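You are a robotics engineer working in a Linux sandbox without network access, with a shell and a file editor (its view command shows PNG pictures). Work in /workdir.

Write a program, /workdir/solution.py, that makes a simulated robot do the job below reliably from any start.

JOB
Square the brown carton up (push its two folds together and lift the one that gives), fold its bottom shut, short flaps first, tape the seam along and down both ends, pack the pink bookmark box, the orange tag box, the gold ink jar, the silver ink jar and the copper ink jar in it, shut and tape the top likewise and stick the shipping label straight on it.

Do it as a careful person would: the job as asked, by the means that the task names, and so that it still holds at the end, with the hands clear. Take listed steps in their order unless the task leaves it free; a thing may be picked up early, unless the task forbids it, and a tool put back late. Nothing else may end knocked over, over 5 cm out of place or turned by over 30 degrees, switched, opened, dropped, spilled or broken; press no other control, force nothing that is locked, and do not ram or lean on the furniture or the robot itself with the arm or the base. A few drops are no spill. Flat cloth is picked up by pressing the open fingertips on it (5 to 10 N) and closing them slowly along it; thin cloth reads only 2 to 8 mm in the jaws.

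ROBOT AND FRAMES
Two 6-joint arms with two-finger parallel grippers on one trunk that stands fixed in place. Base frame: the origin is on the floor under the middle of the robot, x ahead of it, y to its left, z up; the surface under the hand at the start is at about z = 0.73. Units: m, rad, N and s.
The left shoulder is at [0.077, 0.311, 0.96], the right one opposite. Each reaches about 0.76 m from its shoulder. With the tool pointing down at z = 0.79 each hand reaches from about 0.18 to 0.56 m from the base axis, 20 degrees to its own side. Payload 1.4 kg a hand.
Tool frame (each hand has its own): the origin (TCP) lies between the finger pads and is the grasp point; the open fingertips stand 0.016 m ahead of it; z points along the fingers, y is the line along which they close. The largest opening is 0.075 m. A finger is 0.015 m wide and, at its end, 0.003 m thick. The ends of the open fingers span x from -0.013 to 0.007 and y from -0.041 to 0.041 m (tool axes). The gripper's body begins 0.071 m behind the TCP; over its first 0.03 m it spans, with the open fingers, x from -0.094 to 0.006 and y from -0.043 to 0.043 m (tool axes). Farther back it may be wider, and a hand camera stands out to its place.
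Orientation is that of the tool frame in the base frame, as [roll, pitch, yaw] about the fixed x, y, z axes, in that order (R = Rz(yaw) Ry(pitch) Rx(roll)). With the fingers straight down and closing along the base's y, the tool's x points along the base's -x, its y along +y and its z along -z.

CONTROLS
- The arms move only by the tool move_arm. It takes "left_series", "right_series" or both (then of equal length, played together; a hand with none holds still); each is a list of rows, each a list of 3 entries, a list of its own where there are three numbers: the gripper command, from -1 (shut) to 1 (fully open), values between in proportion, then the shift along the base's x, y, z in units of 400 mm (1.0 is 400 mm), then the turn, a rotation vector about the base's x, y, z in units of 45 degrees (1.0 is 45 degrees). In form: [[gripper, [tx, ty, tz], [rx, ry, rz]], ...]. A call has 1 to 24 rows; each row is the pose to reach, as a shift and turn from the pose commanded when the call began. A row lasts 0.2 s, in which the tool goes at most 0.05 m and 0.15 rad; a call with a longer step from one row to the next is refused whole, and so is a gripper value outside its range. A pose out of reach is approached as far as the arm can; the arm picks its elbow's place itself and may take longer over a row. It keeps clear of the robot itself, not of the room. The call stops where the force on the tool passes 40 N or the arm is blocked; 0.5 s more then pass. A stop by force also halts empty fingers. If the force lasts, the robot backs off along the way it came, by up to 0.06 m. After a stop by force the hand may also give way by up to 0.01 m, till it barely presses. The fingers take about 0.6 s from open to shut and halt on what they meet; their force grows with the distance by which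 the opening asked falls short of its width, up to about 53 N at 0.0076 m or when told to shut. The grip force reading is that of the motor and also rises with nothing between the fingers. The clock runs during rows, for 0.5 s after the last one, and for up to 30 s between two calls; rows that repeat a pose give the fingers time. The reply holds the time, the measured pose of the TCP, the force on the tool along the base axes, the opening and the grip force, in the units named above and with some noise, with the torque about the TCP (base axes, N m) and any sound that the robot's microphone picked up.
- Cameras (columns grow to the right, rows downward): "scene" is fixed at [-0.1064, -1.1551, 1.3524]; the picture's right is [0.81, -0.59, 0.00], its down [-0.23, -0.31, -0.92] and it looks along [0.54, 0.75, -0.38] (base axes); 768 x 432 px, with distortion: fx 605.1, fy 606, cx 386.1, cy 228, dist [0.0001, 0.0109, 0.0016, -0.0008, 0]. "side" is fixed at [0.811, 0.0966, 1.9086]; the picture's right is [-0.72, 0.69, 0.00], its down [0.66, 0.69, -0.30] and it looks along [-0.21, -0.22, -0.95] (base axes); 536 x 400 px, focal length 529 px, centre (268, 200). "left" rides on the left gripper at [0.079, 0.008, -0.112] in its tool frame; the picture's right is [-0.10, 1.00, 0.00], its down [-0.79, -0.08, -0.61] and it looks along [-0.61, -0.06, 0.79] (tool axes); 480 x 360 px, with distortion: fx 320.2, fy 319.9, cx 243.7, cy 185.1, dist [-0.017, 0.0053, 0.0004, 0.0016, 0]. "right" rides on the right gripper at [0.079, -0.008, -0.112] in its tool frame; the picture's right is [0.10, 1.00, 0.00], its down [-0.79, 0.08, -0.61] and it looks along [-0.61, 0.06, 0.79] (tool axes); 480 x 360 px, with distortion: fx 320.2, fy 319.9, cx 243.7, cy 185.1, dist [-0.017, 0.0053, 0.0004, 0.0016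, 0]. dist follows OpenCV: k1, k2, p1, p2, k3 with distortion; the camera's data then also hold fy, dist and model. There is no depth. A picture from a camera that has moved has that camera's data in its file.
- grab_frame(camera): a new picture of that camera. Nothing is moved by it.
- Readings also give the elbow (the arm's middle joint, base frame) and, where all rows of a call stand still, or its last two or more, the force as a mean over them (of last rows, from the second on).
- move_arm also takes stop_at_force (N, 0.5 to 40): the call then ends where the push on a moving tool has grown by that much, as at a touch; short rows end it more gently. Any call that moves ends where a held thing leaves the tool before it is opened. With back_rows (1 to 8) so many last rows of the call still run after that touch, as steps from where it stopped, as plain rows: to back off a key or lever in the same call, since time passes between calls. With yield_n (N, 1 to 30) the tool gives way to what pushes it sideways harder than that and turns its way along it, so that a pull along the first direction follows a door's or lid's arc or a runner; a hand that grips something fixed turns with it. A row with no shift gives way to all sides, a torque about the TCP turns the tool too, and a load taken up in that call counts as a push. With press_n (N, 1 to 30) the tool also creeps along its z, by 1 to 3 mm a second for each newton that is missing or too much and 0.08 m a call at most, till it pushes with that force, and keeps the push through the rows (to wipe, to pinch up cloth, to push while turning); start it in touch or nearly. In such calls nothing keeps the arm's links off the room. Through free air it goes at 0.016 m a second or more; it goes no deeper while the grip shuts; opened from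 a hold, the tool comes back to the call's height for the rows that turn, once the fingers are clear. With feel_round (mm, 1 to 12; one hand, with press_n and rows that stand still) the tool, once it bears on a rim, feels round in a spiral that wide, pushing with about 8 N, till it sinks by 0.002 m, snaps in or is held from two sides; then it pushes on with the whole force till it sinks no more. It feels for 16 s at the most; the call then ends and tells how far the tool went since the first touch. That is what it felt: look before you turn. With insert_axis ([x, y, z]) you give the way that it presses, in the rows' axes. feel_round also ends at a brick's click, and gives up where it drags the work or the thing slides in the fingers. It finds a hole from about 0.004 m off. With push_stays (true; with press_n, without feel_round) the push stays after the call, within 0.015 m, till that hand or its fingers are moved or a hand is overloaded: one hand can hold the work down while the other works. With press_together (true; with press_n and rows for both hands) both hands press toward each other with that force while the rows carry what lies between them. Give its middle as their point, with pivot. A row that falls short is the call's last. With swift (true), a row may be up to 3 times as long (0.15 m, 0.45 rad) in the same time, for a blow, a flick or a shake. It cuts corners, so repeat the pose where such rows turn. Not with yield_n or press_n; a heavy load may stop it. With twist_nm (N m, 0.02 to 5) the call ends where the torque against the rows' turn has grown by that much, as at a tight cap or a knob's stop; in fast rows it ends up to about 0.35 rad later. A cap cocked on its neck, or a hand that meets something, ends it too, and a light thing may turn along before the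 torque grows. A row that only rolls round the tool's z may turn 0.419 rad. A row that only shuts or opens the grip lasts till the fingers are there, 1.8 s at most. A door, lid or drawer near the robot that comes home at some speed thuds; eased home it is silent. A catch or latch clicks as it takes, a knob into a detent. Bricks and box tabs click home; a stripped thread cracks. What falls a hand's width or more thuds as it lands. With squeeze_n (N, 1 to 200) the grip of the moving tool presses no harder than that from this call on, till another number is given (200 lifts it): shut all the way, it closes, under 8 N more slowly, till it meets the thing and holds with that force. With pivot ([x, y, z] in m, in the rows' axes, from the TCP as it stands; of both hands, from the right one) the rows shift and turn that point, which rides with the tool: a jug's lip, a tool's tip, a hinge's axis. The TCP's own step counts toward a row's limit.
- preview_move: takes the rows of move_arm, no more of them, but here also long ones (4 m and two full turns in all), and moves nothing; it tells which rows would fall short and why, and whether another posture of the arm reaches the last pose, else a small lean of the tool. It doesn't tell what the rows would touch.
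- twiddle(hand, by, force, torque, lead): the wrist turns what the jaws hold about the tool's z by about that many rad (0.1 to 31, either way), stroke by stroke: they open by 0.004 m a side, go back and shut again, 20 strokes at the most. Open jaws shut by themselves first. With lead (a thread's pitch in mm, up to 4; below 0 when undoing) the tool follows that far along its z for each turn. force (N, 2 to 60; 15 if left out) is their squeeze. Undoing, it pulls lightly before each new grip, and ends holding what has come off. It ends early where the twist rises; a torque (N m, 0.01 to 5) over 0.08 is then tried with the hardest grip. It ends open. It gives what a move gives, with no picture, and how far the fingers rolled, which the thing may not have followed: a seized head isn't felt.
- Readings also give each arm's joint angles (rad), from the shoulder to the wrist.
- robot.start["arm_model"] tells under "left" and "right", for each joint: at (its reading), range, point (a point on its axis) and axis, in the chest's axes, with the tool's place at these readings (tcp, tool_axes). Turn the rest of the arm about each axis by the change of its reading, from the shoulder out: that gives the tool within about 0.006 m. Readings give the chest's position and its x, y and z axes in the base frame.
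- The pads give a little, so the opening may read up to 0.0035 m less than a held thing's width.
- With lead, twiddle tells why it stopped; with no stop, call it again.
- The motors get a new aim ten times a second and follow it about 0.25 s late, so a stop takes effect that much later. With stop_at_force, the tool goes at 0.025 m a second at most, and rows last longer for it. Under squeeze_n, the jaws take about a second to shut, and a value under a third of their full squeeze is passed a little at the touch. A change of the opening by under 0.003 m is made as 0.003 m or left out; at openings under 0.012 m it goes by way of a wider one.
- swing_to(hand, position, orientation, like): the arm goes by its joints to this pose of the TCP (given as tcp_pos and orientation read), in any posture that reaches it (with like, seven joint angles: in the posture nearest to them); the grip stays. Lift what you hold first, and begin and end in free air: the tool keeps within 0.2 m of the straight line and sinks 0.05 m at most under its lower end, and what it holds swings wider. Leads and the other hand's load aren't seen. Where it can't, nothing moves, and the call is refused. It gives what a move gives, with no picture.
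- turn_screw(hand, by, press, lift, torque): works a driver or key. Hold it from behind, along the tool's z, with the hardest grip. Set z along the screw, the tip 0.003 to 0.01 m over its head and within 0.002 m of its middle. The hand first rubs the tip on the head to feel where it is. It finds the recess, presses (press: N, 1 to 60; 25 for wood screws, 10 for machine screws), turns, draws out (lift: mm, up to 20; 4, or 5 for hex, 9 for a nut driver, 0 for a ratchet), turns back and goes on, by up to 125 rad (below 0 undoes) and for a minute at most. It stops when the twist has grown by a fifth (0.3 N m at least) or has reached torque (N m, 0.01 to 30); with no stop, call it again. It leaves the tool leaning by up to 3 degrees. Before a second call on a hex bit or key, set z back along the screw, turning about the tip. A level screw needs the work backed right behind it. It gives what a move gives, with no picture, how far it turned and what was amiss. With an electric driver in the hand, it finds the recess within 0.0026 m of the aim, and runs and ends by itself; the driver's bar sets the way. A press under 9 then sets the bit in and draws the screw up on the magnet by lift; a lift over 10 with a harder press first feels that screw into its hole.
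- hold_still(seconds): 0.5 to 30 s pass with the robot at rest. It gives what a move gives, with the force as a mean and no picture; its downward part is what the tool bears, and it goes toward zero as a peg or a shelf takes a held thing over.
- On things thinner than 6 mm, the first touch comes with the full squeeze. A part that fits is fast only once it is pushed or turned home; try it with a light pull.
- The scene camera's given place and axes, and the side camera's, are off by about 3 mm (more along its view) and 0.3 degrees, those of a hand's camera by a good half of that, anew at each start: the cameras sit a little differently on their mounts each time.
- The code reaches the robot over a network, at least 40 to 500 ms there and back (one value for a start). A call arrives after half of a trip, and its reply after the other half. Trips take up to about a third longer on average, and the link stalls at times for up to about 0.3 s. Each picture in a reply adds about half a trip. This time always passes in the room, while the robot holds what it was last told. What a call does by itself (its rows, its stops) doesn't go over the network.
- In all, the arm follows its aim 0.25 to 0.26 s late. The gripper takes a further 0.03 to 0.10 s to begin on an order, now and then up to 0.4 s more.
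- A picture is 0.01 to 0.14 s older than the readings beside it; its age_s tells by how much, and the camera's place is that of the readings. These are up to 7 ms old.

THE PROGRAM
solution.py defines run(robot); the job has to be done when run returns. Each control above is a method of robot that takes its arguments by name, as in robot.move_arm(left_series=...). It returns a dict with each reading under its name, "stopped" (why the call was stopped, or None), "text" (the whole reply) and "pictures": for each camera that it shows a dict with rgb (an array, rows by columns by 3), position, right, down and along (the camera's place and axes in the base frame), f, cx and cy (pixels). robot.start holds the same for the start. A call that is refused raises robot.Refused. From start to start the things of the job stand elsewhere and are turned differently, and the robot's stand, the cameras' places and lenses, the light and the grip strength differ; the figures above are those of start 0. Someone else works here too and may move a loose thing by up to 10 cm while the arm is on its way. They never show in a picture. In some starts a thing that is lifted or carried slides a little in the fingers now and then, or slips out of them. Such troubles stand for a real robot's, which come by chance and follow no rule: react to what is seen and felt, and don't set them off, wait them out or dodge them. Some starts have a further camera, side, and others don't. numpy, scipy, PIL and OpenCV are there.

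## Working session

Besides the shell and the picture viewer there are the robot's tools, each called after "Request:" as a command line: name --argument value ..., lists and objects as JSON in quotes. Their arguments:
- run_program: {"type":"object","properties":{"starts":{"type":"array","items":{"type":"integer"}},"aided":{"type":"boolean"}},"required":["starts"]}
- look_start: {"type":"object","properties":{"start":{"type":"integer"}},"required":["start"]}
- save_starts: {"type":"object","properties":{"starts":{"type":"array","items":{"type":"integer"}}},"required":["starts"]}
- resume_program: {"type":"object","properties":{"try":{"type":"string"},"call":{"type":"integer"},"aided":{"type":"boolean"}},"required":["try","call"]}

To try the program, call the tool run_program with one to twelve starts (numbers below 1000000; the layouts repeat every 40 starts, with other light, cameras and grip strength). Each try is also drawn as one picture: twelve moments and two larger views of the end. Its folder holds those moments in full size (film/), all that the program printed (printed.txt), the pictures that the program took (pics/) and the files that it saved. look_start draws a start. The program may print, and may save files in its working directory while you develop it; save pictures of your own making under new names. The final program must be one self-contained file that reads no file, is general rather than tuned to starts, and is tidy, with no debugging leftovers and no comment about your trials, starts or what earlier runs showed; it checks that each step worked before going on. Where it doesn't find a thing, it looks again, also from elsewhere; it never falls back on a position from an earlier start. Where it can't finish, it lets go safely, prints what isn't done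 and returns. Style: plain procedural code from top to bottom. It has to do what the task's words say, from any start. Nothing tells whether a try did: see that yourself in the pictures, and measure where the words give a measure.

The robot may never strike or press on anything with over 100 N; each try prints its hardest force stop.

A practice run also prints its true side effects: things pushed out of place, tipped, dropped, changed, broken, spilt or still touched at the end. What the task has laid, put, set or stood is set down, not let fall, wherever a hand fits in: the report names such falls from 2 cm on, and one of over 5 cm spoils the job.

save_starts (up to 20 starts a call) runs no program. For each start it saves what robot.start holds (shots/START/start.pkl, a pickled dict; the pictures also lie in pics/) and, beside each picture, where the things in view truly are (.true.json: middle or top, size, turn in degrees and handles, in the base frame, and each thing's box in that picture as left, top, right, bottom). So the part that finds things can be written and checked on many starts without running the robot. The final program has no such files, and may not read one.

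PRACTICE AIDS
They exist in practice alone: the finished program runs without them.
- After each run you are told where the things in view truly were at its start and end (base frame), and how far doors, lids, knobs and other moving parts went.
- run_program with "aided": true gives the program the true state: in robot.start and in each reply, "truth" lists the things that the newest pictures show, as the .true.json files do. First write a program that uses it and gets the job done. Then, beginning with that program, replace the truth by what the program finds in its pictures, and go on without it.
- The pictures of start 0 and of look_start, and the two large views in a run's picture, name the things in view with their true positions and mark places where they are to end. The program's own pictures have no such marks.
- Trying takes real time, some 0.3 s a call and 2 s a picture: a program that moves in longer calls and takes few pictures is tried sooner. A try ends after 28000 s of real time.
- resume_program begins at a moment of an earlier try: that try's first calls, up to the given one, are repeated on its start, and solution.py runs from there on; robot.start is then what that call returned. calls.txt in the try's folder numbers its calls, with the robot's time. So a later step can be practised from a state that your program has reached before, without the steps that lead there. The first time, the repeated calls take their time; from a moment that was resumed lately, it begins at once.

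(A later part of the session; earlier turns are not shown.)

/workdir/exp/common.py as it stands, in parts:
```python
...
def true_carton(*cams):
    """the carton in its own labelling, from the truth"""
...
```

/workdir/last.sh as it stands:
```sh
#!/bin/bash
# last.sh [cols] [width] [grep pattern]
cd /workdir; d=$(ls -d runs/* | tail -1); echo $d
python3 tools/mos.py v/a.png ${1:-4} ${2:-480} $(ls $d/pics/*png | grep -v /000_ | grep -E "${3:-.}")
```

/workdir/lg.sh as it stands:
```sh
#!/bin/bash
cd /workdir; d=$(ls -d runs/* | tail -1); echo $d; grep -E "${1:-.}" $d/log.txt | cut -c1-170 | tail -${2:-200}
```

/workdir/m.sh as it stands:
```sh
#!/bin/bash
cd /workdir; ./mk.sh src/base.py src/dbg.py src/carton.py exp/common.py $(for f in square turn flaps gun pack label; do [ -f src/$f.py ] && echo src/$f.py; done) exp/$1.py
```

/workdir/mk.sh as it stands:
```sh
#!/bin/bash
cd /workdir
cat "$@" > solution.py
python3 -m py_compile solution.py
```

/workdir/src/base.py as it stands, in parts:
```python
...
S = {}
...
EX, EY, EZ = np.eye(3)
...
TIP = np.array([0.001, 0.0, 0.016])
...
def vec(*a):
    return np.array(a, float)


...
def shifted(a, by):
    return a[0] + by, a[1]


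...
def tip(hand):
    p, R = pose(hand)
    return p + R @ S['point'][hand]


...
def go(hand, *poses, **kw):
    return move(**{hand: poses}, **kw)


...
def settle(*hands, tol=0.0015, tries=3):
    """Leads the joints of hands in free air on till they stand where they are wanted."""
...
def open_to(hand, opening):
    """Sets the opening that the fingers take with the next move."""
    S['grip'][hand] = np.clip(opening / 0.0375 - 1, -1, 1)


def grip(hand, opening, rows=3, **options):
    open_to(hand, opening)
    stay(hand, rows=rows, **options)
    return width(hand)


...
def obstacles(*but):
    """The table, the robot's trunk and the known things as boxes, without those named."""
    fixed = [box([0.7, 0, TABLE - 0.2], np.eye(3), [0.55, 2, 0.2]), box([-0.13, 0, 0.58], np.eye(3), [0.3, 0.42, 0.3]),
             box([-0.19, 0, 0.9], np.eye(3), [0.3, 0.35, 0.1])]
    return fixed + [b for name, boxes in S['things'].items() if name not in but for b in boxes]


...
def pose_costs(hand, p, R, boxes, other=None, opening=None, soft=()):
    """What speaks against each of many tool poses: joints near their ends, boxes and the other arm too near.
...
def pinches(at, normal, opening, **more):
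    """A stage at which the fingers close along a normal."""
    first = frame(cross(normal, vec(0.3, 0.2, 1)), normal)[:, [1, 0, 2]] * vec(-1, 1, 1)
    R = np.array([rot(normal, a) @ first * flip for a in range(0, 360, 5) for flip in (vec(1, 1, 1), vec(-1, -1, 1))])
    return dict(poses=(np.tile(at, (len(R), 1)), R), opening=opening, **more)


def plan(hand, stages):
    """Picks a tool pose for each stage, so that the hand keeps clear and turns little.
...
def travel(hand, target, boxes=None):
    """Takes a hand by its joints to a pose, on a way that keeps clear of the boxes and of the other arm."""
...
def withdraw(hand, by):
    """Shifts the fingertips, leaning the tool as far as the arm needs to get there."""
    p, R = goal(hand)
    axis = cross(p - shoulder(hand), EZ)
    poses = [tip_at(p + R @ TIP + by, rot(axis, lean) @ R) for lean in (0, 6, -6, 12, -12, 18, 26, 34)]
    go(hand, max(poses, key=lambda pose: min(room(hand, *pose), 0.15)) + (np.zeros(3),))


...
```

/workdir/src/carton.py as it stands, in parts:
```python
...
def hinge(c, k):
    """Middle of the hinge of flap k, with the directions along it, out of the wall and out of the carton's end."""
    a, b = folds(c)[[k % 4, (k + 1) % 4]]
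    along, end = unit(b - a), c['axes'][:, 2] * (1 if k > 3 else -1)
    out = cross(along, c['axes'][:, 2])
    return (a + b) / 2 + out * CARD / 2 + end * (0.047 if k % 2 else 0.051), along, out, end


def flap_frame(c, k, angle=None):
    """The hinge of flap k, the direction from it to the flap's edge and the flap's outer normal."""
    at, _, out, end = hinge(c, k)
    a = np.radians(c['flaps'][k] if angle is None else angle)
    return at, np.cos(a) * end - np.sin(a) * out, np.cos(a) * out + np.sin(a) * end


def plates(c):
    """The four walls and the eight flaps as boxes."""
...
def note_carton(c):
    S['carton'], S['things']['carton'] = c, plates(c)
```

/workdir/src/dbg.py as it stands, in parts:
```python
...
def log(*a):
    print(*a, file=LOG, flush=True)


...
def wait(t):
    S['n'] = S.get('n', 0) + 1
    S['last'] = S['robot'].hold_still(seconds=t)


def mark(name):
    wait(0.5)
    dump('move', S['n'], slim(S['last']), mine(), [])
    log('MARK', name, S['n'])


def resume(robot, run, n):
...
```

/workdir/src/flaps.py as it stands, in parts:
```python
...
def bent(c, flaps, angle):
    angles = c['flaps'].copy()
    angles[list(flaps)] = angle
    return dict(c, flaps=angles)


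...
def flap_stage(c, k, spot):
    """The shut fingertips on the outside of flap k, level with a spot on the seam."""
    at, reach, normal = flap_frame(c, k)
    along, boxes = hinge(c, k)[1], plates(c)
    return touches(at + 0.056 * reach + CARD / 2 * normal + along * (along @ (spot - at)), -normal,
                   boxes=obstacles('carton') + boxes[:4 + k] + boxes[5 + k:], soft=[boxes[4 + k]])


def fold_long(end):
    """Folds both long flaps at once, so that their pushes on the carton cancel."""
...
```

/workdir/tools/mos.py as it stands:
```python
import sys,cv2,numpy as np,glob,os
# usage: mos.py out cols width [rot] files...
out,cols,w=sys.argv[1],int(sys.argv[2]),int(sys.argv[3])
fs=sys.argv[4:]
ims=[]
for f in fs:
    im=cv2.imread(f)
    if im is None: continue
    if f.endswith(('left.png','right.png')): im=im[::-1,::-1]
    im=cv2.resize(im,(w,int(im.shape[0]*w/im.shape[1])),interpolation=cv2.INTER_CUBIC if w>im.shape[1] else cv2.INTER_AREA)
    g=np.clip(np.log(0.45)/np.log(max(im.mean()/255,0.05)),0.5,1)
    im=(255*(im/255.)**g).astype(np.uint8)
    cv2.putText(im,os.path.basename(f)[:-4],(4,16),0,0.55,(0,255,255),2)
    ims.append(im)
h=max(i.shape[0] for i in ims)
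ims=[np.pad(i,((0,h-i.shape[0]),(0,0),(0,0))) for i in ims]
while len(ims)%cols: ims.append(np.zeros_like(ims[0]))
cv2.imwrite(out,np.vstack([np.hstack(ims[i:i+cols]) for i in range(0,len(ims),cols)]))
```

Request:
resume_program --try "042_start37" --call 119 --aided true

```text
start 37: the program ran to its end; ended at 219 s after 30 calls; force stops 0; side effects: carton back is still touched; carton back bottom is still touched; carton front bottom is still touched; picture: runs/043_start37/film.png
truly, at the start (base frame, m): brown carton middle [0.46, -0.155, 0.732], turned -90.0 degrees; pink bookmark box middle [0.385, 0.105, 0.746], turned -90.0 degrees; brown carton inside top [0.415, -0.155, 0.808], turned -90.0 degrees; orange tag box middle [0.47, 0.105, 0.75], turned -90.0 degrees; gold ink jar middle [0.548, 0.169, 0.754], turned -90.0 degrees; silver ink jar middle [0.548, 0.105, 0.754], turned -90.0 degrees; copper ink jar middle [0.548, 0.041, 0.754], turned -90.0 degrees; shipping label middle [0.677, 0.04, 0.805], turned -90.0 degrees; brown carton left bottom flap middle [0.375, -0.12, 0.738], turned to 0.0 degrees (shut 90.0, open 0.0); brown carton front bottom flap middle [0.371, -0.155, 0.732], turned to 0.0 degrees (shut 90.0, open 0.0); brown carton left wall middle [0.46, -0.12, 0.738], turned to 2.0 degrees (shut 90.0, open 0.0); brown carton back bottom flap middle [0.371, -0.305, 0.741], turned to 0.0 degrees (shut 90.0, open 0.0); brown carton right bottom flap middle [0.375, -0.34, 0.734], turned to -0.0 degrees (shut 90.0, open 0.0); brown carton back wall middle [0.46, -0.305, 0.741], turned to 178.0 degrees (shut 90.0, open 0.0); brown carton left top flap middle [0.545, -0.12, 0.738], turned to 0.0 degrees (shut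 90.0, open 0.0); brown carton right wall middle [0.46, -0.34, 0.734], turned to 2.0 degrees (shut 90.0, open 0.0)
truly, at the end (base frame, m): pink bookmark box middle [0.385, 0.105, 0.746], turned -90.0 degrees; brown carton inside top [0.48, -0.229, 0.956], turned 139.0 degrees; orange tag box middle [0.47, 0.105, 0.75], turned -90.0 degrees; gold ink jar middle [0.548, 0.169, 0.754], turned -90.0 degrees; silver ink jar middle [0.548, 0.105, 0.754], turned -90.0 degrees; copper ink jar middle [0.548, 0.041, 0.754], turned -90.0 degrees; shipping label middle [0.677, 0.04, 0.805], turned -90.0 degrees; brown carton front bottom flap middle [0.529, -0.169, 0.985], turned to 8.7 degrees (shut 90.0, open 0.0); brown carton back bottom flap middle [0.435, -0.277, 1.014], turned to 1.6 degrees (shut 90.0, open 0.0); brown carton back wall middle [0.426, -0.294, 0.927], turned to 90.0 degrees (shut 90.0, open 0.0); brown carton right bottom flap middle [0.424, -0.178, 0.965], turned to 72.3 degrees (shut 90.0, open 0.0); brown carton left bottom flap middle [0.538, -0.276, 0.974], turned to 71.8 degrees (shut 90.0, open 0.0); brown carton right wall middle [0.391, -0.165, 0.906], turned to 90.0 degrees (shut 90.0, open 0.0); brown carton back top flap middle [0.418, -0.311, 0.84], turned to -1.4 degrees (shut 90.0, open 0.0); brown carton left wall middle [0.56, -0.31, 0.918], turned to 90.0 degrees (shut 90.0, open 0.0); brown carton right top flap middle [0.384, -0.18, 0.823], turned to -0.0 degrees (shut 90.0, open 0.0)
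truly, parts that move: brown carton left bottom flap turns from 90 (shut) to 0 (open) degrees: 0 at the start, -0.4 to 126 on the way, 71.8 at the end; brown carton front bottom flap turns from 90 (shut) to 0 (open) degrees: 0 at the start, -1.5 to 8.7 on the way, 8.7 at the end; brown carton left wall turns from 90 (shut) to 0 (open) degrees: 2 at the start, 2 to 90 on the way, 90 at the end; brown carton back bottom flap turns from 90 (shut) to 0 (open) degrees: 0 at the start, 0 to 8 on the way, 1.6 at the end; brown carton right bottom flap turns from 90 (shut) to 0 (open) degrees: -0 at the start, -0 to 128.8 on the way, 72.3 at the end; brown carton back wall turns from 90 (shut) to 0 (open) degrees: 178 at the start, 90 to 178 on the way, 90 at the end; brown carton left top flap turns from 90 (shut) to 0 (open) degrees: 0 at the start, 0 to 0 on the way, 0 at the end; brown carton right wall turns from 90 (shut) to 0 (open) degrees: 2 at the start, 2 to 90 on the way, 90 at the end
```

```bash
cd /workdir && ./lg.sh . 120; ./last.sh 4 480 scene
```

```text
runs/043_start37
resumed 042_start37 119 155.3
long 0 0.0 [('left', array([ 0.4, -0.6, -0.6]), array([ 0.3,  0.8, -0.6])), ('left', array([ 0.4, -0.6, -0.6]), array([ 0.3,  0.8, -0.6])), ('right', array([ 0.6,  0.5, -
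long 0.02 0.1 [('left', array([ 0.2, -0.6, -0.8]), array([ 0.8,  0.6, -0.2])), ('left', array([ 0.2, -0.6, -0.8]), array([ 0.8,  0.6, -0.2])), ('right', array([ 0.6,  0.5
long 0.04 0.0 [('left', array([ 0.2, -0.7, -0.6]), array([-0.1,  0.6, -0.8])), ('left', array([ 0.2, -0.7, -0.6]), array([-0.1,  0.6, -0.8])), ('right', array([ 0.2,  0.4
travel left 0.0 [0.018 0.01 ]
  #120 l [ 638.   85. 1124.] e [ 87. 224. 160.] F [-5.  2. -3.] w0.0/44 
  #121 l [ 542. -142.  966.] e [-8. -2.  3.] F [ 0. -1.  1.] w0.0/45 
travel right 0.002 [0.03 0.02]
  #122 r [ 398. -290.  960.] e [ 0. -1. -3.] F [-0. -0.  2.] w0.0/18 
  #123 l [ 554. -136.  966.] e [3. 3. 3.] F [-5.  5. -2.] w0.0/45 
  #123 r [ 396. -288.  961.] e [-2.  1. -2.] F [-0.  1. -2.] w0.0/18 
  #124 l [ 538. -156.  965.] e [5. 1. 1.] F [ 3. -2.  2.] w0.0/45 
  #124 r [ 412. -271.  962.] e [-4.  1. -1.] F [-4. -0. -1.] w0.0/18 
   > #125 carton [ 471. -220.  856.] u [ 0.69 -0.72 -0.  ] w [-0.  0. -1.] open 88 [ 1. 71.  1. 74.  1.  0.  1. -0.] fit 0.7 n14
  #126 l [ 533. -162.  964.] e [14.  8.  1.] F [5. 3. 3.] w0.0/44 
  #126 r [ 420. -262.  953.] e [-8. -4. -8.] F [-7. -2. -1.] w0.0/19 
  #127 l [ 532. -163.  964.] e [13.  7.  2.] F [7. 1. 3.] w0.0/44 
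  #127 r [ 422. -262.  954.] e [-7. -3. -8.] F [-9. -5. -2.] w0.0/18 
   > #128 carton [ 479. -219.  856.] u [ 0.71 -0.71  0.  ] w [ 0. -0. -1.] open 90 [ 9. 71.  8. 73.  1.  0.  1. -0.] fit 0.9 n14
  #129 l [ 543. -151.  965.] e [36. 30.  9.] F [-1.  3.  0.] w0.0/45 stopped in row 2 (left hand): the arm was blocked (hand on something o
  #129 r [ 428. -260.  944.] e [-13. -13. -10.] F [-2. -2.  1.] w0.0/18 stopped in row 2 (left hand): the arm was blocked (hand on something o
   > #130 carton [ 486. -214.  856.] u [ 0.71 -0.71 -0.  ] w [-0. -0. -1.] open 90 [ 8. 71.  7. 72.  1.  0. -1. -0.] fit 0.7 n14
  #131 l [ 549. -152.  965.] e [52. 40. 22.] F [ 0.  4. -0.] w0.0/45 stopped in row 7 (left hand): the arm was blocked; the commanded pose 
  #131 r [ 422. -255.  918.] e [-27. -17. -25.] F [-2. -3.  1.] w0.0/18 stopped in row 7 (left hand): the arm was blocked; the commanded pose 
   > #132 carton [ 491. -213.  856.] u [ 0.69 -0.72 -0.  ] w [-0. -0. -1.] open 90 [ 8. 71.  4. 72.  1.  0. -2. -0.] fit 0.7 n14
  #133 l [ 557. -153.  965.] e [66. 44. 36.] F [1. 3. 0.] w0.0/45 stopped in row 8 (left hand): the arm was blocked (hand on something o
  #133 r [ 422. -250.  902.] e [-33. -17. -27.] F [-2. -2.  4.] w0.0/19 stopped in row 8 (left hand): the arm was blocked (hand on something o
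   > #134 carton [ 496. -213.  856.] u [ 0.66 -0.75 -0.  ] w [-0. -0. -1.] open 90 [ 8. 71.  1. 72.  1.  0. -2. -0.] fit 0.9 n14
  #135 l [ 566. -151.  966.] e [78. 50. 53.] F [-0.  3.  1.] w0.0/45 stopped in row 10 (left hand): the arm was blocked (hand on something 
  #135 r [ 428. -245.  901.] e [-30. -15. -11.] F [-4. -3.  5.] w0.0/18 stopped in row 10 (left hand): the arm was blocked (hand on something 
   > #136 carton [ 503. -209.  856.] u [ 0.64 -0.77 -0.  ] w [-0. -0. -1.] open 90 [ 9. 72.  1. 72.  1.  0. -6. -0.] fit 0.7 n14
   > #138 carton [ 503. -210.  856.] u [ 0.64 -0.76 -0.  ] w [-0. -0. -1.] open 90 [ 8. 72.  1. 72.  1.  0. -5. -0.] fit 0.7 n14
   > #140 carton [ 503. -210.  856.] u [ 0.65 -0.76  0.  ] w [-0. -0. -1.] open 90 [ 8. 72.  1. 72.  1.  0. -4. -0.] fit 0.7 n14
  #141 l [ 543. -168.  991.] e [39. 17. 36.] F [4. 4. 2.] w0.0/44 
  #141 r [ 415. -253.  919.] e [-28.  -9. -36.] F [-4. -3. -6.] w0.0/18 
  #142 l [ 533. -164. 1012.] e [16.  8. 17.] F [-3.  8.  0.] w0.0/45 
  #143 r [ 414. -271.  971.] e [-14. -13. -24.] F [-2. -3. -3.] w0.0/18 
   > #145 carton [ 478. -237.  912.] u [ 0.75 -0.66  0.07] w [-0.06 -0.18 -0.98] open 90 [ 9. 72.  2. 72.  1.  0. -2. -0.] fit 0.9 n16
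   > #148 carton [ 476. -237.  912.] u [ 0.76 -0.65  0.05] w [-0.09 -0.18 -0.98] open 90 [ 9. 72.  2. 72.  1.  0. -2. -0.] fit 0.6 n15
MARK long 149
runs/043_start37
```

```bash
cd /workdir && cat > exp/a2.py <<'EOF'

def over(k, most, dwell):
    c = S['carton']
    angles = np.linspace(c['flaps'][k], most, 5)
    states = [bent(c, [k], a) for a in angles]
    open_to('right', 0)
    options = [plan('right', [flap_stage(s, k, c['middle'] + side * c['axes'][:, 1]) for s in states]) for side in (-.025, 0, .025)]
    way, cost = min(options, key=lambda o: o[1])
    log('over', [round(float(o[1]), 1) for o in options])
    normal = [flap_frame(s, k)[2] for s in states]
    travel('right', shifted(way[0], 0.025 * normal[0]))
    settle('right', tries=1)
    for i in range(5):
        go('right', way[i] + (-min(i, 1) * 4 / np.sin(np.radians(min(angles[i], 130))) * EZ,), step=.01, rest=0)
        settle('right', tol=.004, tries=1)
    true_carton('scene', 'side')
    wait(dwell)
    true_carton('scene', 'side')
    S['trim']['right'] *= 0
    go('right', *[shifted(way[i], .004 * (4 - i) * normal[i]) + (0 * EZ,) for i in (3, 2, 1, 0)], step=.012)
    withdraw('right', (hinge(c, k)[0][2] + 0.11 - tip('right')[2]) * EZ)
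    for t in (0, 2, 5, 15, 30):
        if t: wait(t)
        note_carton(true_carton('side'))

def run(robot):
    resume(robot, '042_start37', 119)
    wait(10)
    note_carton(true_carton('scene', 'side'))
    over(3, 130, 30)
    over(1, 150, 2)
    mark('over')
EOF
./m.sh a2 && python3 tools/dry.py 042_start37 119; grep -E "over|travel|Trouble" /tmp/dry/log.txt
```

```text
dry ok 58 calls 188 s
over [0.0, 0.0, 0.0]
travel right 0.003 [0.062 0.018]
over [0.1, 0.2, 1.6]
travel right 0.002 [0.045 0.021]
MARK over 177
```

Request:
resume_program --try "042_start37" --call 119 --aided true

```text
start 37: the program ran to its end; ended at 350 s after 58 calls; force stops 0; side effects: none; picture: runs/044_start37/film.png
truly, at the start (base frame, m): brown carton middle [0.46, -0.155, 0.732], turned -90.0 degrees; pink bookmark box middle [0.385, 0.105, 0.746], turned -90.0 degrees; brown carton inside top [0.415, -0.155, 0.808], turned -90.0 degrees; orange tag box middle [0.47, 0.105, 0.75], turned -90.0 degrees; gold ink jar middle [0.548, 0.169, 0.754], turned -90.0 degrees; silver ink jar middle [0.548, 0.105, 0.754], turned -90.0 degrees; copper ink jar middle [0.548, 0.041, 0.754], turned -90.0 degrees; shipping label middle [0.677, 0.04, 0.805], turned -90.0 degrees; brown carton left bottom flap middle [0.375, -0.12, 0.738], turned to 0.0 degrees (shut 90.0, open 0.0); brown carton front bottom flap middle [0.371, -0.155, 0.732], turned to 0.0 degrees (shut 90.0, open 0.0); brown carton left wall middle [0.46, -0.12, 0.738], turned to 2.0 degrees (shut 90.0, open 0.0); brown carton back bottom flap middle [0.371, -0.305, 0.741], turned to 0.0 degrees (shut 90.0, open 0.0); brown carton right bottom flap middle [0.375, -0.34, 0.734], turned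 to -0.0 degrees (shut 90.0, open 0.0); brown carton back wall middle [0.46, -0.305, 0.741], turned to 178.0 degrees (shut 90.0, open 0.0); brown carton left top flap middle [0.545, -0.12, 0.738], turned to 0.0 degrees (shut 90.0, open 0.0); brown carton right wall middle [0.46, -0.34, 0.734], turned to 2.0 degrees (shut 90.0, open 0.0)
truly, at the end (base frame, m): brown carton middle [0.536, -0.156, 0.856], turned 133.0 degrees; pink bookmark box middle [0.385, 0.105, 0.746], turned -90.0 degrees; brown carton inside top [0.479, -0.208, 0.901], turned 133.0 degrees; orange tag box middle [0.47, 0.105, 0.75], turned -90.0 degrees; gold ink jar middle [0.548, 0.169, 0.754], turned -90.0 degrees; silver ink jar middle [0.548, 0.105, 0.754], turned -90.0 degrees; copper ink jar middle [0.548, 0.041, 0.754], turned -90.0 degrees; shipping label middle [0.677, 0.04, 0.805], turned -90.0 degrees; brown carton right top flap middle [0.403, -0.125, 0.772], turned to 0.5 degrees (shut 90.0, open 0.0); brown carton right wall middle [0.402, -0.125, 0.856], turned to 89.0 degrees (shut 90.0, open 0.0); brown carton back bottom flap middle [0.42, -0.259, 0.945], turned to -1.3 degrees (shut 90.0, open 0.0); brown carton left bottom flap middle [0.529, -0.262, 0.912], turned to 76.0 degrees (shut 90.0, open 0.0); brown carton front bottom flap middle [0.536, -0.155, 0.945], turned to -1.2 degrees (shut 90.0, open 0.0); brown carton right bottom flap middle [0.425, -0.15, 0.92], turned to 63.2 degrees (shut 90.0, open 0.0); brown carton back top flap middle [0.42, -0.259, 0.768], turned to -0.9 degrees (shut 90.0, open 0.0); brown carton back wall middle [0.421, -0.258, 0.856], turned to 91.0 degrees (shut 90.0, open 0.0)
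truly, parts that move: brown carton left bottom flap turns from 90 (shut) to 0 (open) degrees: 0 at the start, 0 to 133.4 on the way, 76 at the end; brown carton front bottom flap turns from 90 (shut) to 0 (open) degrees: 0 at the start, -1.4 to 0 on the way, -1.2 at the end; brown carton left wall turns from 90 (shut) to 0 (open) degrees: 2 at the start, 2 to 89 on the way, 89 at the end; brown carton back bottom flap turns from 90 (shut) to 0 (open) degrees: 0 at the start, -1.3 to 0.6 on the way, -1.3 at the end; brown carton right bottom flap turns from 90 (shut) to 0 (open) degrees: -0 at the start, -0 to 119.9 on the way, 63.2 at the end; brown carton back wall turns from 90 (shut) to 0 (open) degrees: 178 at the start, 91 to 178 on the way, 91 at the end; brown carton left top flap turns from 90 (shut) to 0 (open) degrees: 0 at the start, 0 to 0 on the way, 0 at the end; brown carton right wall turns from 90 (shut) to 0 (open) degrees: 2 at the start, 2 to 89 on the way, 89 at the end
```

```bash
cd /workdir && ./lg.sh . 120 | cut -c1-150
```

```text
runs/044_start37
resumed 042_start37 119 155.3
   > #122 carton [ 473. -215.  856.] u [ 0.7  -0.71 -0.  ] w [-0.  0. -1.] open 88 [-1. 71.  1. 81.  1.  0.  1. -0.] fit 0.8 n16
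over [0.0, 0.0, 0.0]
travel right 0.003 [0.062 0.018]
  #123 r [ 453. -154.  938.] e [ 2. -0. -2.] F [ 1. -0.  2.] w0.0/18 
  #124 r [ 451. -152.  937.] e [ 0.  2. -3.] F [ 3. -0.  1.] w0.0/18 
  #125 r [ 452. -155.  915.] e [-2.  1. -0.] F [0. 0. 1.] w0.0/18 
  #126 r [ 451. -158.  899.] e [-3. -1. -5.] F [-0.  2.  4.] w0.0/18 
  #127 r [ 452. -158.  901.] e [-2. -1. -3.] F [ 0.  1. -0.] w0.0/19 
  #128 r [ 450. -157.  890.] e [-4. -1. -3.] F [0. 1. 3.] w0.0/18 
  #129 r [ 451. -158.  890.] e [-3. -2. -3.] F [-3. -1.  1.] w0.0/18 
  #130 r [ 449. -155.  883.] e [-3. -0.  1.] F [-0. -0.  5.] w0.0/18 
  #131 r [ 444. -158.  865.] e [-5. -7. -8.] F [1. 0. 2.] w0.0/18 
  #132 r [ 445. -156.  866.] e [-3. -6. -7.] F [-1. -1. -1.] w0.0/18 
   > #134 carton [ 455. -193.  856.] u [ 0.75 -0.66 -0.  ] w [ 0.  0. -1.] open 87 [ -1.  71.   1. 112.   0.   0.   1.   0.] fit 0.8 n15
   > #137 carton [ 459. -188.  856.] u [ 0.77 -0.63 -0.  ] w [-0.  0. -1.] open 87 [ -1.  71.   1. 108.   0.   0.   1.   0.] fit 0.8 n15
  #138 r [ 449. -154.  925.] e [-3.  0. -6.] F [-0.  0. -2.] w0.0/18 
  #139 r [ 451. -154. 1021.] e [-1.  0.  2.] F [-4. -2. -3.] w0.0/18 
   > #140 carton [ 459. -188.  856.] u [ 0.77 -0.64 -0.  ] w [-0.  0. -1.] open 88 [-1. 71.  1. 72.  0.  0.  1.  0.] fit 0.8 n16
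   > #142 carton [ 459. -188.  856.] u [ 0.77 -0.64 -0.  ] w [-0.  0. -1.] open 88 [-1. 71.  1. 72.  0.  0.  1.  0.] fit 0.8 n16
   > #144 carton [ 459. -188.  856.] u [ 0.77 -0.64 -0.  ] w [-0.  0. -1.] open 88 [-1. 71.  1. 72.  0.  0.  1.  0.] fit 0.8 n16
   > #146 carton [ 459. -188.  856.] u [ 0.77 -0.64 -0.  ] w [-0.  0. -1.] open 87 [-1. 71.  1. 72.  0.  0.  1.  0.] fit 0.8 n16
   > #148 carton [ 459. -188.  856.] u [ 0.77 -0.64 -0.  ] w [ 0.  0. -1.] open 87 [-1. 71.  0. 72.  0.  0.  1.  0.] fit 0.8 n16
over [2.0, 1.9, 1.4]
travel right 0.003 [0.058 0.019]
  #149 r [ 490. -246.  968.] e [-3.  6. 19.] F [1. 0. 1.] w0.0/18 
  #150 r [ 490. -253.  948.] e [-3. -0. -0.] F [0. 0. 1.] w0.0/18 
  #151 r [ 492. -253.  949.] e [-1. -0.  0.] F [-4. -2. -2.] w0.0/18 
  #152 r [ 487. -250.  921.] e [ 0. -3. -4.] F [5. 1. 0.] w0.0/18 
  #153 r [ 486. -247.  922.] e [-1. -0. -3.] F [-1.  0. -1.] w0.0/18 
  #154 r [ 483. -246.  903.] e [-1. -2. -2.] F [3. 0. 2.] w0.0/18 
  #155 r [ 482. -247.  884.] e [-3. -1. -3.] F [ 1. -0.  4.] w0.0/18 
  #156 r [ 483. -247.  883.] e [-2. -1. -4.] F [-4. -2.  1.] w0.0/18 
  #157 r [ 487. -253.  868.] e [-4. -2. -3.] F [-0.  1.  4.] w0.0/18 
  #158 r [ 487. -252.  867.] e [-4. -1. -4.] F [-6. -0.  3.] w0.0/18 
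  #159 r [ 493. -255.  851.] e [-7.  4. -7.] F [-4. -1.  1.] w0.0/18 
  #160 r [ 494. -256.  852.] e [-6.  3. -6.] F [1. 1. 1.] w0.0/18 
   > #162 carton [ 475. -204.  857.] u [ 0.8  -0.59  0.  ] w [ 0.  0. -1.] open 88 [ -1. 126.   1.  72.   0.   0.   1.   0.] fit 0.7 n14
   > #165 carton [ 475. -204.  857.] u [ 0.8  -0.59 -0.  ] w [ 0.  0. -1.] open 88 [ -1. 126.   1.  72.   0.   0.   1.   0.] fit 0.8 n14
  #166 r [ 488. -251.  940.] e [-3. -1.  0.] F [-4. -1. -2.] w0.0/18 
  #167 r [ 491. -251. 1012.] e [-0. -0. -1.] F [-1. -0. -2.] w0.0/17 
   > #168 carton [ 478. -207.  856.] u [ 0.68 -0.74 -0.  ] w [-0. -0. -1.] open 89 [-1. 76. -1. 63.  0.  0. -1.  0.] fit 0.8 n15
   > #170 carton [ 478. -207.  856.] u [ 0.68 -0.74 -0.  ] w [-0. -0. -1.] open 89 [-1. 76. -1. 63.  0.  0. -1.  0.] fit 0.8 n15
   > #172 carton [ 478. -207.  856.] u [ 0.68 -0.74 -0.  ] w [-0. -0. -1.] open 89 [-1. 76. -1. 63.  0.  0. -1.  0.] fit 0.8 n15
   > #174 carton [ 478. -207.  856.] u [ 0.68 -0.74 -0.  ] w [-0. -0. -1.] open 89 [-1. 76. -1. 63.  0.  0. -1.  0.] fit 0.8 n15
   > #176 carton [ 478. -207.  856.] u [ 0.68 -0.74 -0.  ] w [-0. -0. -1.] open 89 [-1. 76. -1. 63.  0.  0. -1.  0.] fit 0.8 n15
MARK over 177
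```

```bash
cd /workdir && cat >> src/flaps.py <<'EOF'


def crease(k):
    """Pushes a short flap into the carton and pinches it against its wall, so that it stays down."""
    c = S['carton']
    at, along, out, end = hinge(c, k)
    p, R = [np.concatenate(part) for part in zip(*[pinches(at + along * side, out, 0)['poses'] for side in np.arange(-0.045, 0.046, 0.015)])]
    p, R = p[R[..., 2] @ end < -0.7] - 0.016 * R[R[..., 2] @ end < -0.7][..., 2], R[R[..., 2] @ end < -0.7]
    steps = [(0.07, 0.008, 0.075), (0.025, 0.008, 0.075), (0, 0.016, 0.075), (-0.032, 0.02, 0.075), (-0.032, 0.012, 0.045), (-0.032, 0.004, 0.02), (-0.032, 0.003, 0.006)]
    boxes = obstacles('carton') + [b for i, b in enumerate(plates(c)) if i not in (4 + k, k % 4)]
    costs = [pose_costs('right', p + height * end - inward * out, R, boxes, None, opening) for height, inward, opening in steps]
    i = (np.max(costs, 0) + 0.1 * np.sum(costs, 0)).argmin()
    log('crease', k, np.array(costs)[:, i].round(1), ((p[i] + 0.016 * R[i][:, 2] - at) @ along).round(3), R[i][:, 2].round(2), R[i][:, 0].round(2))
    way = [(p[i] + height * end - inward * out, R[i]) for height, inward, _ in steps]
    open_to('right', 0.075)
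    travel('right', way[0])
    settle('right', tries=1)
    S['point']['right'] = vec(0.001, -0.038 * np.sign(R[i][:, 1] @ out), 0.016)
    go('right', way[1], way[2] + (-3 * EZ,), way[3] + (-4 * EZ,), step=0.01)
    true_carton('scene', 'side')
    for j in (4, 5, 6):
        open_to('right', steps[j][2])
        go('right', way[j] + (-2 * EZ,), step=0.005, rest=2)
        true_carton('scene', 'side')
    for j in (5, 4, 3):
        open_to('right', steps[j][2])
        go('right', way[j], step=0.005)
    true_carton('scene', 'side')
    go('right', way[2] + (0 * EZ,), way[1], step=0.006)
    go('right', way[0])
    S['point']['right'] = TIP
    note_carton(true_carton('scene', 'side'))
EOF
cat > exp/a2.py <<'EOF'

def run(robot):
    resume(robot, '042_start37', 119)
    grip('right', .075, squeeze_n=200)
    crease(3)
    crease(1)
    mark('creased')
EOF
./m.sh a2 && python3 tools/dry.py 042_start37 119; grep -E "crease|travel|Trouble" /tmp/dry/log.txt
```

```text
dry ok 47 calls 189 s
crease 3 [0.3 0.  0.  0.  0.  0.  0. ] -0.03 [ 0.13  0.12 -0.98] [-0.73 -0.66 -0.18]
travel right 0.003 [0.056 0.032]
crease 1 [0.1 0.  0.3 1.2 1.3 1.4 1.4] 0.015 [ 0.32  0.29 -0.9 ] [-0.67 -0.6  -0.43]
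travel right 0.003 [0.032 0.044]
MARK creased 166
```

Request:
resume_program --try "042_start37" --call 119 --aided true

```text
start 37: the program ran to its end; ended at 197 s after 48 calls; force stops 0; side effects: none; picture: runs/045_start37/film.png
truly, at the start (base frame, m): brown carton middle [0.46, -0.155, 0.732], turned -90.0 degrees; pink bookmark box middle [0.385, 0.105, 0.746], turned -90.0 degrees; brown carton inside top [0.415, -0.155, 0.808], turned -90.0 degrees; orange tag box middle [0.47, 0.105, 0.75], turned -90.0 degrees; gold ink jar middle [0.548, 0.169, 0.754], turned -90.0 degrees; silver ink jar middle [0.548, 0.105, 0.754], turned -90.0 degrees; copper ink jar middle [0.548, 0.041, 0.754], turned -90.0 degrees; shipping label middle [0.677, 0.04, 0.805], turned -90.0 degrees; brown carton left bottom flap middle [0.375, -0.12, 0.738], turned to 0.0 degrees (shut 90.0, open 0.0); brown carton front bottom flap middle [0.371, -0.155, 0.732], turned to 0.0 degrees (shut 90.0, open 0.0); brown carton left wall middle [0.46, -0.12, 0.738], turned to 2.0 degrees (shut 90.0, open 0.0); brown carton back bottom flap middle [0.371, -0.305, 0.741], turned to 0.0 degrees (shut 90.0, open 0.0); brown carton right bottom flap middle [0.375, -0.34, 0.734], turned to -0.0 degrees (shut 90.0, open 0.0); brown carton back wall middle [0.46, -0.305, 0.741], turned to 178.0 degrees (shut 90.0, open 0.0); brown carton left top flap middle [0.545, -0.12, 0.738], turned to 0.0 degrees (shut 90.0, open 0.0); brown carton right wall middle [0.46, -0.34, 0.734], turned to 2.0 degrees (shut 90.0, open 0.0)
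truly, at the end (base frame, m): brown carton middle [0.526, -0.162, 0.856], turned 134.0 degrees; pink bookmark box middle [0.385, 0.105, 0.746], turned -90.0 degrees; brown carton inside top [0.471, -0.216, 0.901], turned 134.0 degrees; orange tag box middle [0.47, 0.105, 0.75], turned -90.0 degrees; gold ink jar middle [0.548, 0.169, 0.754], turned -90.0 degrees; silver ink jar middle [0.548, 0.105, 0.754], turned -90.0 degrees; copper ink jar middle [0.548, 0.041, 0.754], turned -90.0 degrees; shipping label middle [0.677, 0.04, 0.805], turned -90.0 degrees; brown carton right top flap middle [0.391, -0.133, 0.772], turned to -0.0 degrees (shut 90.0, open 0.0); brown carton right wall middle [0.39, -0.133, 0.856], turned to 87.4 degrees (shut 90.0, open 0.0); brown carton left bottom flap middle [0.522, -0.265, 0.9], turned to 94.2 degrees (shut 90.0, open 0.0); brown carton back bottom flap middle [0.412, -0.264, 0.945], turned to 0.6 degrees (shut 90.0, open 0.0); brown carton right bottom flap middle [0.416, -0.162, 0.902], turned to 91.7 degrees (shut 90.0, open 0.0); brown carton left wall middle [0.547, -0.293, 0.856], turned to 87.4 degrees (shut 90.0, open 0.0); brown carton front bottom flap middle [0.527, -0.161, 0.945], turned to -1.3 degrees (shut 90.0, open 0.0); brown carton back wall middle [0.412, -0.265, 0.856], turned to 92.6 degrees (shut 90.0, open 0.0)
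truly, parts that move: brown carton left bottom flap turns from 90 (shut) to 0 (open) degrees: 0 at the start, 0 to 172 on the way, 94.2 at the end; brown carton front bottom flap turns from 90 (shut) to 0 (open) degrees: 0 at the start, -1.4 to 0 on the way, -1.3 at the end; brown carton left wall turns from 90 (shut) to 0 (open) degrees: 2 at the start, 2 to 87.4 on the way, 87.4 at the end; brown carton back bottom flap turns from 90 (shut) to 0 (open) degrees: 0 at the start, 0 to 0.6 on the way, 0.6 at the end; brown carton right bottom flap turns from 90 (shut) to 0 (open) degrees: -0 at the start, -0 to 172 on the way, 91.7 at the end; brown carton back wall turns from 90 (shut) to 0 (open) degrees: 178 at the start, 92.5 to 178 on the way, 92.6 at the end; brown carton left top flap turns from 90 (shut) to 0 (open) degrees: 0 at the start, 0 to 0 on the way, 0 at the end; brown carton right wall turns from 90 (shut) to 0 (open) degrees: 2 at the start, 2 to 87.5 on the way, 87.4 at the end
```

```bash
cd /workdir && ./lg.sh . 120 | cut -c1-150
```

```text
runs/045_start37
resumed 042_start37 119 155.3
  #120 r [ 437. -197. 1018.] e [ 1. -0. -1.] F [-3.  0. -2.] w74.8/0 
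crease 3 [0.3 0.  0.  0.  0.  0.  0. ] -0.03 [ 0.13  0.12 -0.98] [-0.73 -0.66 -0.18]
travel right 0.003 [0.056 0.032]
  #121 r [ 377. -162.  969.] e [ 0.  0. -4.] F [4. 2. 2.] w74.8/0 
  #122 r [ 375. -164.  972.] e [-2. -2. -2.] F [ 0. -1. -2.] w74.8/0 
  #123 r [ 403. -201.  868.] e [-8. -2. -3.] F [0. 0. 4.] w74.8/0 
   > #125 carton [ 474. -216.  856.] u [ 0.7  -0.71 -0.  ] w [-0.  0. -1.] open 87 [ -1.  71.   1. 124.   1.   0.   1.  -0.] fit 0.7 n15
  #126 r [ 404. -199.  869.] e [-1. -6. -2.] F [-1. -0.  1.] w44.9/1 stopped in row 4 (right hand): the held thing left the tool; the comma
   > #128 carton [ 470. -211.  856.] u [ 0.69 -0.73  0.  ] w [ 0.  0. -1.] open 87 [ -1.  71.   1. 129.   1.   0.   1.  -0.] fit 0.8 n15
  #129 r [ 398. -188.  869.] e [-2. -1. -2.] F [ 4. -0.  2.] w20.4/3 
   > #131 carton [ 472. -212.  856.] u [ 0.68 -0.73 -0.  ] w [-0.  0. -1.] open 87 [ -1.  71.   1. 153.   1.   0.   1.  -0.] fit 0.8 n15
  #132 r [ 397. -187.  869.] e [-2. -1. -3.] F [ 5. -0.  3.] w7.6/14 
   > #134 carton [ 476. -215.  856.] u [ 0.69 -0.72 -0.  ] w [ 0.  0. -1.] open 87 [ -1.  71.   1. 172.   1.   0.   1.  -0.] fit 0.9 n15
  #135 r [ 397. -187.  868.] e [-3.  0. -3.] F [ 1. -1.  1.] w19.9/1 
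  #136 r [ 404. -193.  869.] e [-2.  1. -3.] F [-3. -0.  0.] w44.9/0 
  #137 r [ 407. -197.  866.] e [-4.  2. -5.] F [-4. -0.  0.] w75.0/0 
   > #139 carton [ 469. -210.  856.] u [ 0.66 -0.75 -0.  ] w [-0. -0. -1.] open 87 [ -1.  71.   1. 122.   1.   0.   1.  -0.] fit 0.8 n15
  #140 r [ 398. -191.  924.] e [-4. -1. -4.] F [-0. -1. -2.] w75.0/0 
  #141 r [ 401. -189.  971.] e [-2.  1. -2.] F [-1. -0. -1.] w75.0/0 
   > #143 carton [ 469. -210.  856.] u [ 0.66 -0.75  0.  ] w [ 0.  0. -1.] open 87 [ -1.  71.   1. 121.   1.   0.   1.  -0.] fit 0.8 n15
crease 1 [1.3 0.1 0.  0.6 0.6 0.7 0.7] 0.03 [ 0.21  0.16 -0.96] [-0.75 -0.6  -0.26]
travel right 0.003 [0.029 0.035]
  #144 r [ 511. -309.  970.] e [-3. -3. -3.] F [-5.  1. -3.] w75.0/0 
  #145 r [ 513. -305.  975.] e [-1.  2.  2.] F [-7. -0. -3.] w75.0/0 
  #146 r [ 479. -266.  863.] e [-4.  2. -8.] F [ 2. -1.  4.] w75.0/0 
   > #148 carton [ 468. -207.  856.] u [ 0.66 -0.75 -0.  ] w [ 0.  0. -1.] open 87 [ -1. 126.   1.  92.   1.   0.   1.  -0.] fit 0.8 n14
  #149 r [ 482. -271.  867.] e [-6.  3. -4.] F [-5.  0. -1.] w45.4/2 
   > #151 carton [ 470. -209.  858.] u [ 0.68 -0.74  0.02] w [ 0.01 -0.01 -1.  ] open 87 [ -1. 134.   1.  92.   1.   0.   1.  -0.] fit 0.8 n14
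  #152 r [ 486. -277.  866.] e [-7.  3. -5.] F [-4.  1. -0.] w19.1/3 
   > #154 carton [ 466. -205.  857.] u [ 0.68 -0.74  0.  ] w [-0. -0. -1.] open 87 [ -1. 158.   1.  92.   1.   0.   1.  -0.] fit 0.8 n14
  #155 r [ 486. -279.  866.] e [-7.  2. -5.] F [-4.  0.  0.] w7.8/34 
   > #157 carton [ 463. -202.  857.] u [ 0.68 -0.74  0.  ] w [ 0. -0. -1.] open 87 [ -1. 172.   1.  92.   1.   0.   1.  -0.] fit 0.7 n14
  #158 r [ 486. -278.  866.] e [-7.  2. -5.] F [-2.  1. -1.] w19.9/2 
  #159 r [ 484. -272.  864.] e [-4.  2. -7.] F [5. 0. 2.] w45.1/0 
  #160 r [ 480. -267.  863.] e [-3.  1. -8.] F [ 6. -0.  2.] w75.0/0 
   > #162 carton [ 465. -207.  856.] u [ 0.69 -0.73 -0.  ] w [ 0.  0. -1.] open 87 [ -1. 128.   1.  92.   1.   0.   1.  -0.] fit 0.9 n14
  #163 r [ 488. -275.  929.] e [-2.  2.  1.] F [-5.  1. -1.] w75.0/0 
  #164 r [ 490. -275.  977.] e [-0.  2.  4.] F [-6.  0. -3.] w75.0/0 
   > #166 carton [ 469. -213.  856.] u [ 0.7  -0.71 -0.  ] w [-0.  0. -1.] open 87 [-1. 94.  1. 92.  1.  0.  1. -0.] fit 0.8 n14
MARK creased 167
```

```bash
cd /workdir && cat > exp/a2.py <<'EOF'

def run(robot):
    resume(robot, '045_start37', 167)
    fold_long(0)
    mark('long')
EOF
./m.sh a2 && python3 tools/dry.py 045_start37 167; grep -E "long|travel|Trouble" /tmp/dry/log.txt | cut -c1-100
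```

```text
dry ok 35 calls 224 s
long 0 0.0 [('left', array([ 0.4, -0.6, -0.6]), array([-0.9, -0.4, -0.2])), ('left', array([ 0.4, -0
long 0.02 0.0 [('left', array([ 0.4, -0.6, -0.6]), array([-0.9, -0.4, -0.2])), ('left', array([ 0.4,
long 0.04 0.0 [('left', array([ 0.2, -0.7, -0.6]), array([-0.1,  0.6, -0.8])), ('left', array([ 0.2,
travel left -0.003 [0.014 0.022]
travel right 0.001 [0.03 0.02]
MARK long 202
```

Request:
resume_program --try "045_start37" --call 167 --aided true

```text
start 37: the program ran to its end; ended at 256 s after 35 calls; force stops 0; side effects: none; picture: runs/046_start37/film.png
truly, at the start (base frame, m): brown carton middle [0.46, -0.155, 0.732], turned -90.0 degrees; pink bookmark box middle [0.385, 0.105, 0.746], turned -90.0 degrees; brown carton inside top [0.415, -0.155, 0.808], turned -90.0 degrees; orange tag box middle [0.47, 0.105, 0.75], turned -90.0 degrees; gold ink jar middle [0.548, 0.169, 0.754], turned -90.0 degrees; silver ink jar middle [0.548, 0.105, 0.754], turned -90.0 degrees; copper ink jar middle [0.548, 0.041, 0.754], turned -90.0 degrees; shipping label middle [0.677, 0.04, 0.805], turned -90.0 degrees; brown carton left bottom flap middle [0.375, -0.12, 0.738], turned to 0.0 degrees (shut 90.0, open 0.0); brown carton front bottom flap middle [0.371, -0.155, 0.732], turned to 0.0 degrees (shut 90.0, open 0.0); brown carton left wall middle [0.46, -0.12, 0.738], turned to 2.0 degrees (shut 90.0, open 0.0); brown carton back bottom flap middle [0.371, -0.305, 0.741], turned to 0.0 degrees (shut 90.0, open 0.0); brown carton right bottom flap middle [0.375, -0.34, 0.734], turned to -0.0 degrees (shut 90.0, open 0.0); brown carton back wall middle [0.46, -0.305, 0.741], turned to 178.0 degrees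 (shut 90.0, open 0.0); brown carton left top flap middle [0.545, -0.12, 0.738], turned to 0.0 degrees (shut 90.0, open 0.0); brown carton right wall middle [0.46, -0.34, 0.734], turned to 2.0 degrees (shut 90.0, open 0.0)
truly, at the end (base frame, m): brown carton middle [0.452, -0.218, 0.856], turned 139.0 degrees; pink bookmark box middle [0.385, 0.105, 0.746], turned -90.0 degrees; brown carton inside top [0.402, -0.276, 0.901], turned 139.0 degrees; orange tag box middle [0.47, 0.105, 0.75], turned -90.0 degrees; gold ink jar middle [0.548, 0.169, 0.754], turned -90.0 degrees; silver ink jar middle [0.548, 0.105, 0.754], turned -90.0 degrees; copper ink jar middle [0.548, 0.041, 0.754], turned -90.0 degrees; shipping label middle [0.677, 0.04, 0.805], turned -90.0 degrees; brown carton front bottom flap middle [0.45, -0.22, 0.945], turned to 5.5 degrees (shut 90.0, open 0.0); brown carton back bottom flap middle [0.364, -0.309, 0.934], turned to 44.5 degrees (shut 90.0, open 0.0); brown carton left bottom flap middle [0.456, -0.321, 0.901], turned to 93.8 degrees (shut 90.0, open 0.0); brown carton right bottom flap middle [0.343, -0.226, 0.902], turned to 91.5 degrees (shut 90.0, open 0.0); brown carton back wall middle [0.347, -0.329, 0.856], turned to 92.6 degrees (shut 90.0, open 0.0); brown carton left wall middle [0.484, -0.347, 0.856], turned to 87.4 degrees (shut 90.0, open 0.0); brown carton right wall middle [0.315, -0.2, 0.856], turned to 87.4 degrees (shut 90.0, open 0.0); brown carton front top flap middle [0.452, -0.218, 0.768], turned to 0.3 degrees (shut 90.0, open 0.0)
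truly, parts that move: brown carton left bottom flap turns from 90 (shut) to 0 (open) degrees: 0 at the start, 0 to 172 on the way, 93.8 at the end; brown carton front bottom flap turns from 90 (shut) to 0 (open) degrees: 0 at the start, -1.4 to 17.3 on the way, 5.5 at the end; brown carton left wall turns from 90 (shut) to 0 (open) degrees: 2 at the start, 2 to 87.7 on the way, 87.4 at the end; brown carton back bottom flap turns from 90 (shut) to 0 (open) degrees: 0 at the start, 0 to 90 on the way, 44.5 at the end; brown carton right bottom flap turns from 90 (shut) to 0 (open) degrees: -0 at the start, -0 to 172 on the way, 91.5 at the end; brown carton back wall turns from 90 (shut) to 0 (open) degrees: 178 at the start, 92.3 to 178 on the way, 92.6 at the end; brown carton left top flap turns from 90 (shut) to 0 (open) degrees: 0 at the start, 0 to 0 on the way, -0 at the end; brown carton right wall turns from 90 (shut) to 0 (open) degrees: 2 at the start, 2 to 87.7 on the way, 87.4 at the end
```

```bash
cd /workdir && ./lg.sh . 120 | cut -c1-150;  ./last.sh 4 480 scene
```

```text
runs/046_start37
resumed 045_start37 167 196.7
long 0 0.0 [('left', array([ 0.4, -0.6, -0.6]), array([-0.9, -0.4, -0.2])), ('left', array([ 0.4, -0.6, -0.6]), array([-0.9, -0.4, -0.2])), ('right', 
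long 0.02 0.0 [('left', array([ 0.4, -0.6, -0.6]), array([-0.9, -0.4, -0.2])), ('left', array([ 0.4, -0.6, -0.6]), array([-0.9, -0.4, -0.2])), ('right
long 0.04 0.0 [('left', array([ 0.2, -0.7, -0.6]), array([-0.1,  0.6, -0.8])), ('left', array([ 0.2, -0.7, -0.6]), array([-0.1,  0.6, -0.8])), ('right
travel left -0.003 [0.014 0.022]
  #168 l [ 536.  -88. 1009.] e [-11.  49.  46.] F [-4.  2. -2.] w0.0/44 
  #169 l [ 538. -138.  949.] e [ -9.  -2. -14.] F [-4.  4. -1.] w0.0/45 
travel right 0.001 [0.03 0.02]
  #170 r [ 388. -288.  958.] e [-6. -0. -5.] F [-0. -0.  1.] w0.0/45 
  #171 l [ 551. -134.  973.] e [3. 3. 9.] F [-6.  4. -2.] w0.0/45 
  #171 r [ 393. -286.  962.] e [-1.  1. -2.] F [-2. -0. -1.] w0.0/45 
  #172 l [ 529. -154.  957.] e [-0. -0. -6.] F [ 6. -4.  1.] w0.0/45 
  #172 r [ 414. -269.  965.] e [3. 1. 2.] F [-4. -0. -1.] w0.0/46 
  #173 l [ 530. -154.  957.] e [ 1.  0. -6.] F [ 5. -4.  0.] w0.0/44 
   > #174 carton [ 469. -213.  856.] u [ 0.7  -0.71  0.  ] w [ 0. -0. -1.] open 87 [-1. 94.  1. 92.  1.  0.  1. -0.] fit 0.7 n14
  #175 l [ 524. -158.  954.] e [ 8.  8. -8.] F [ 9. -1.  3.] w0.0/45 
  #175 r [ 421. -257.  956.] e [-4.  0. -5.] F [-7. -4. -0.] w0.0/45 
  #176 l [ 522. -161.  955.] e [ 5.  6. -8.] F [ 2.  5. -2.] w0.0/45 
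  #176 r [ 422. -258.  957.] e [-3. -1. -4.] F [-2. -4. -1.] w0.0/45 
   > #177 carton [ 470. -212.  856.] u [ 0.71 -0.7   0.  ] w [ 0. -0. -1.] open 87 [ 8. 94. 11. 92.  1.  0.  1. -0.] fit 0.7 n14
  #178 l [ 519. -164.  953.] e [15. 15. -4.] F [9. 2. 4.] w0.0/45 
  #178 r [ 427. -255.  943.] e [ -8.  -9. -11.] F [-10.  -6.   3.] w0.0/46 
  #179 l [ 518. -166.  953.] e [14. 13. -4.] F [10.  3.  3.] w0.0/45 
  #179 r [ 429. -253.  943.] e [ -7.  -7. -12.] F [-10.  -7.   2.] w0.0/45 
   > #180 carton [ 472. -211.  856.] u [ 0.71 -0.7  -0.  ] w [-0. -0. -1.] open 87 [14. 94. 22. 92.  1.  0. -1. -0.] fit 0.7 n14
  #181 l [ 518. -167.  940.] e [24. 21. -5.] F [8. 6. 6.] w0.0/45 
  #181 r [ 438. -244.  932.] e [ -7.  -7. -11.] F [-6. -7.  6.] w0.0/46 
  #182 l [ 513. -169.  940.] e [19. 19. -5.] F [ 0.  1. -0.] w0.0/44 stopped in row 2 (left hand): the arm was blocked (hand on something o
  #182 r [ 441. -242.  937.] e [-4. -5. -6.] F [-2. -1.  3.] w0.0/45 stopped in row 2 (left hand): the arm was blocked (hand on something o
   > #183 carton [ 459. -225.  856.] u [ 0.71 -0.71  0.  ] w [ 0.  0. -1.] open 87 [ 7. 94. 61. 92.  1.  0. -1. -0.] fit 0.9 n14
  #184 l [ 500. -177.  914.] e [ 13.  19. -16.] F [4. 4. 6.] w0.0/45 
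  #184 r [ 440. -241.  909.] e [-12. -10. -20.] F [-2. -4.  6.] w0.0/46 
  #185 l [ 446. -210.  909.] e [-41. -14. -21.] F [-2.  1.  0.] w0.0/45 
  #185 r [ 439. -226.  916.] e [-12.   5. -13.] F [ 0. -0.  1.] w0.0/46 
   > #186 carton [ 396. -278.  856.] u [ 0.74 -0.68 -0.  ] w [-0.  0. -1.] open 87 [ 6. 94. 48. 92. -2.  0. -1. -0.] fit 0.8 n16
  #187 l [ 440. -194.  852.] e [-44.   5. -59.] F [-0.  0.  0.] w0.0/45 
  #187 r [ 433. -228.  887.] e [-21.   0. -27.] F [ 1. -1.  4.] w0.0/46 
  #188 l [ 484. -184.  878.] e [  1.  15. -34.] F [ 1. -0. -2.] w0.0/45 
  #188 r [ 441. -229.  900.] e [-13.  -1. -13.] F [-0.  0. -0.] w0.0/46 
   > #189 carton [ 402. -274.  856.] u [ 0.75 -0.66 -0.  ] w [-0.  0. -1.] open 88 [ 6. 94. 57. 92.  0.  0. -1. -0.] fit 0.8 n16
   > #191 carton [ 402. -274.  856.] u [ 0.75 -0.66 -0.  ] w [ 0.  0. -1.] open 88 [ 6. 94. 56. 92.  0.  0. -1. -0.] fit 0.8 n16
   > #193 carton [ 404. -274.  856.] u [ 0.75 -0.66 -0.  ] w [ 0.  0. -1.] open 88 [ 6. 94. 55. 92.  0.  0. -1. -0.] fit 0.7 n16
  #194 l [ 499. -186.  945.] e [ -2.  -4. -12.] F [-0. -0. -2.] w0.0/44 
  #194 r [ 436. -244.  949.] e [-3. -1. -6.] F [ 0.  1. -2.] w0.0/45 
  #195 l [ 514. -173. 1010.] e [-1. -4. 13.] F [-3.  3. -1.] w0.0/45 
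  #196 r [ 423. -258.  993.] e [-1. -0. -3.] F [-1.  1. -0.] w0.0/45 
   > #198 carton [ 399. -273.  856.] u [ 0.76 -0.66  0.  ] w [ 0. -0. -1.] open 87 [ 6. 94. 44. 92.  0.  0.  1. -0.] fit 0.9 n16
   > #201 carton [ 399. -273.  856.] u [ 0.76 -0.66  0.  ] w [ 0.  0. -1.] open 87 [ 6. 94. 44. 92.  0.  0.  1. -0.] fit 0.9 n14
MARK long 202
runs/046_start37
```

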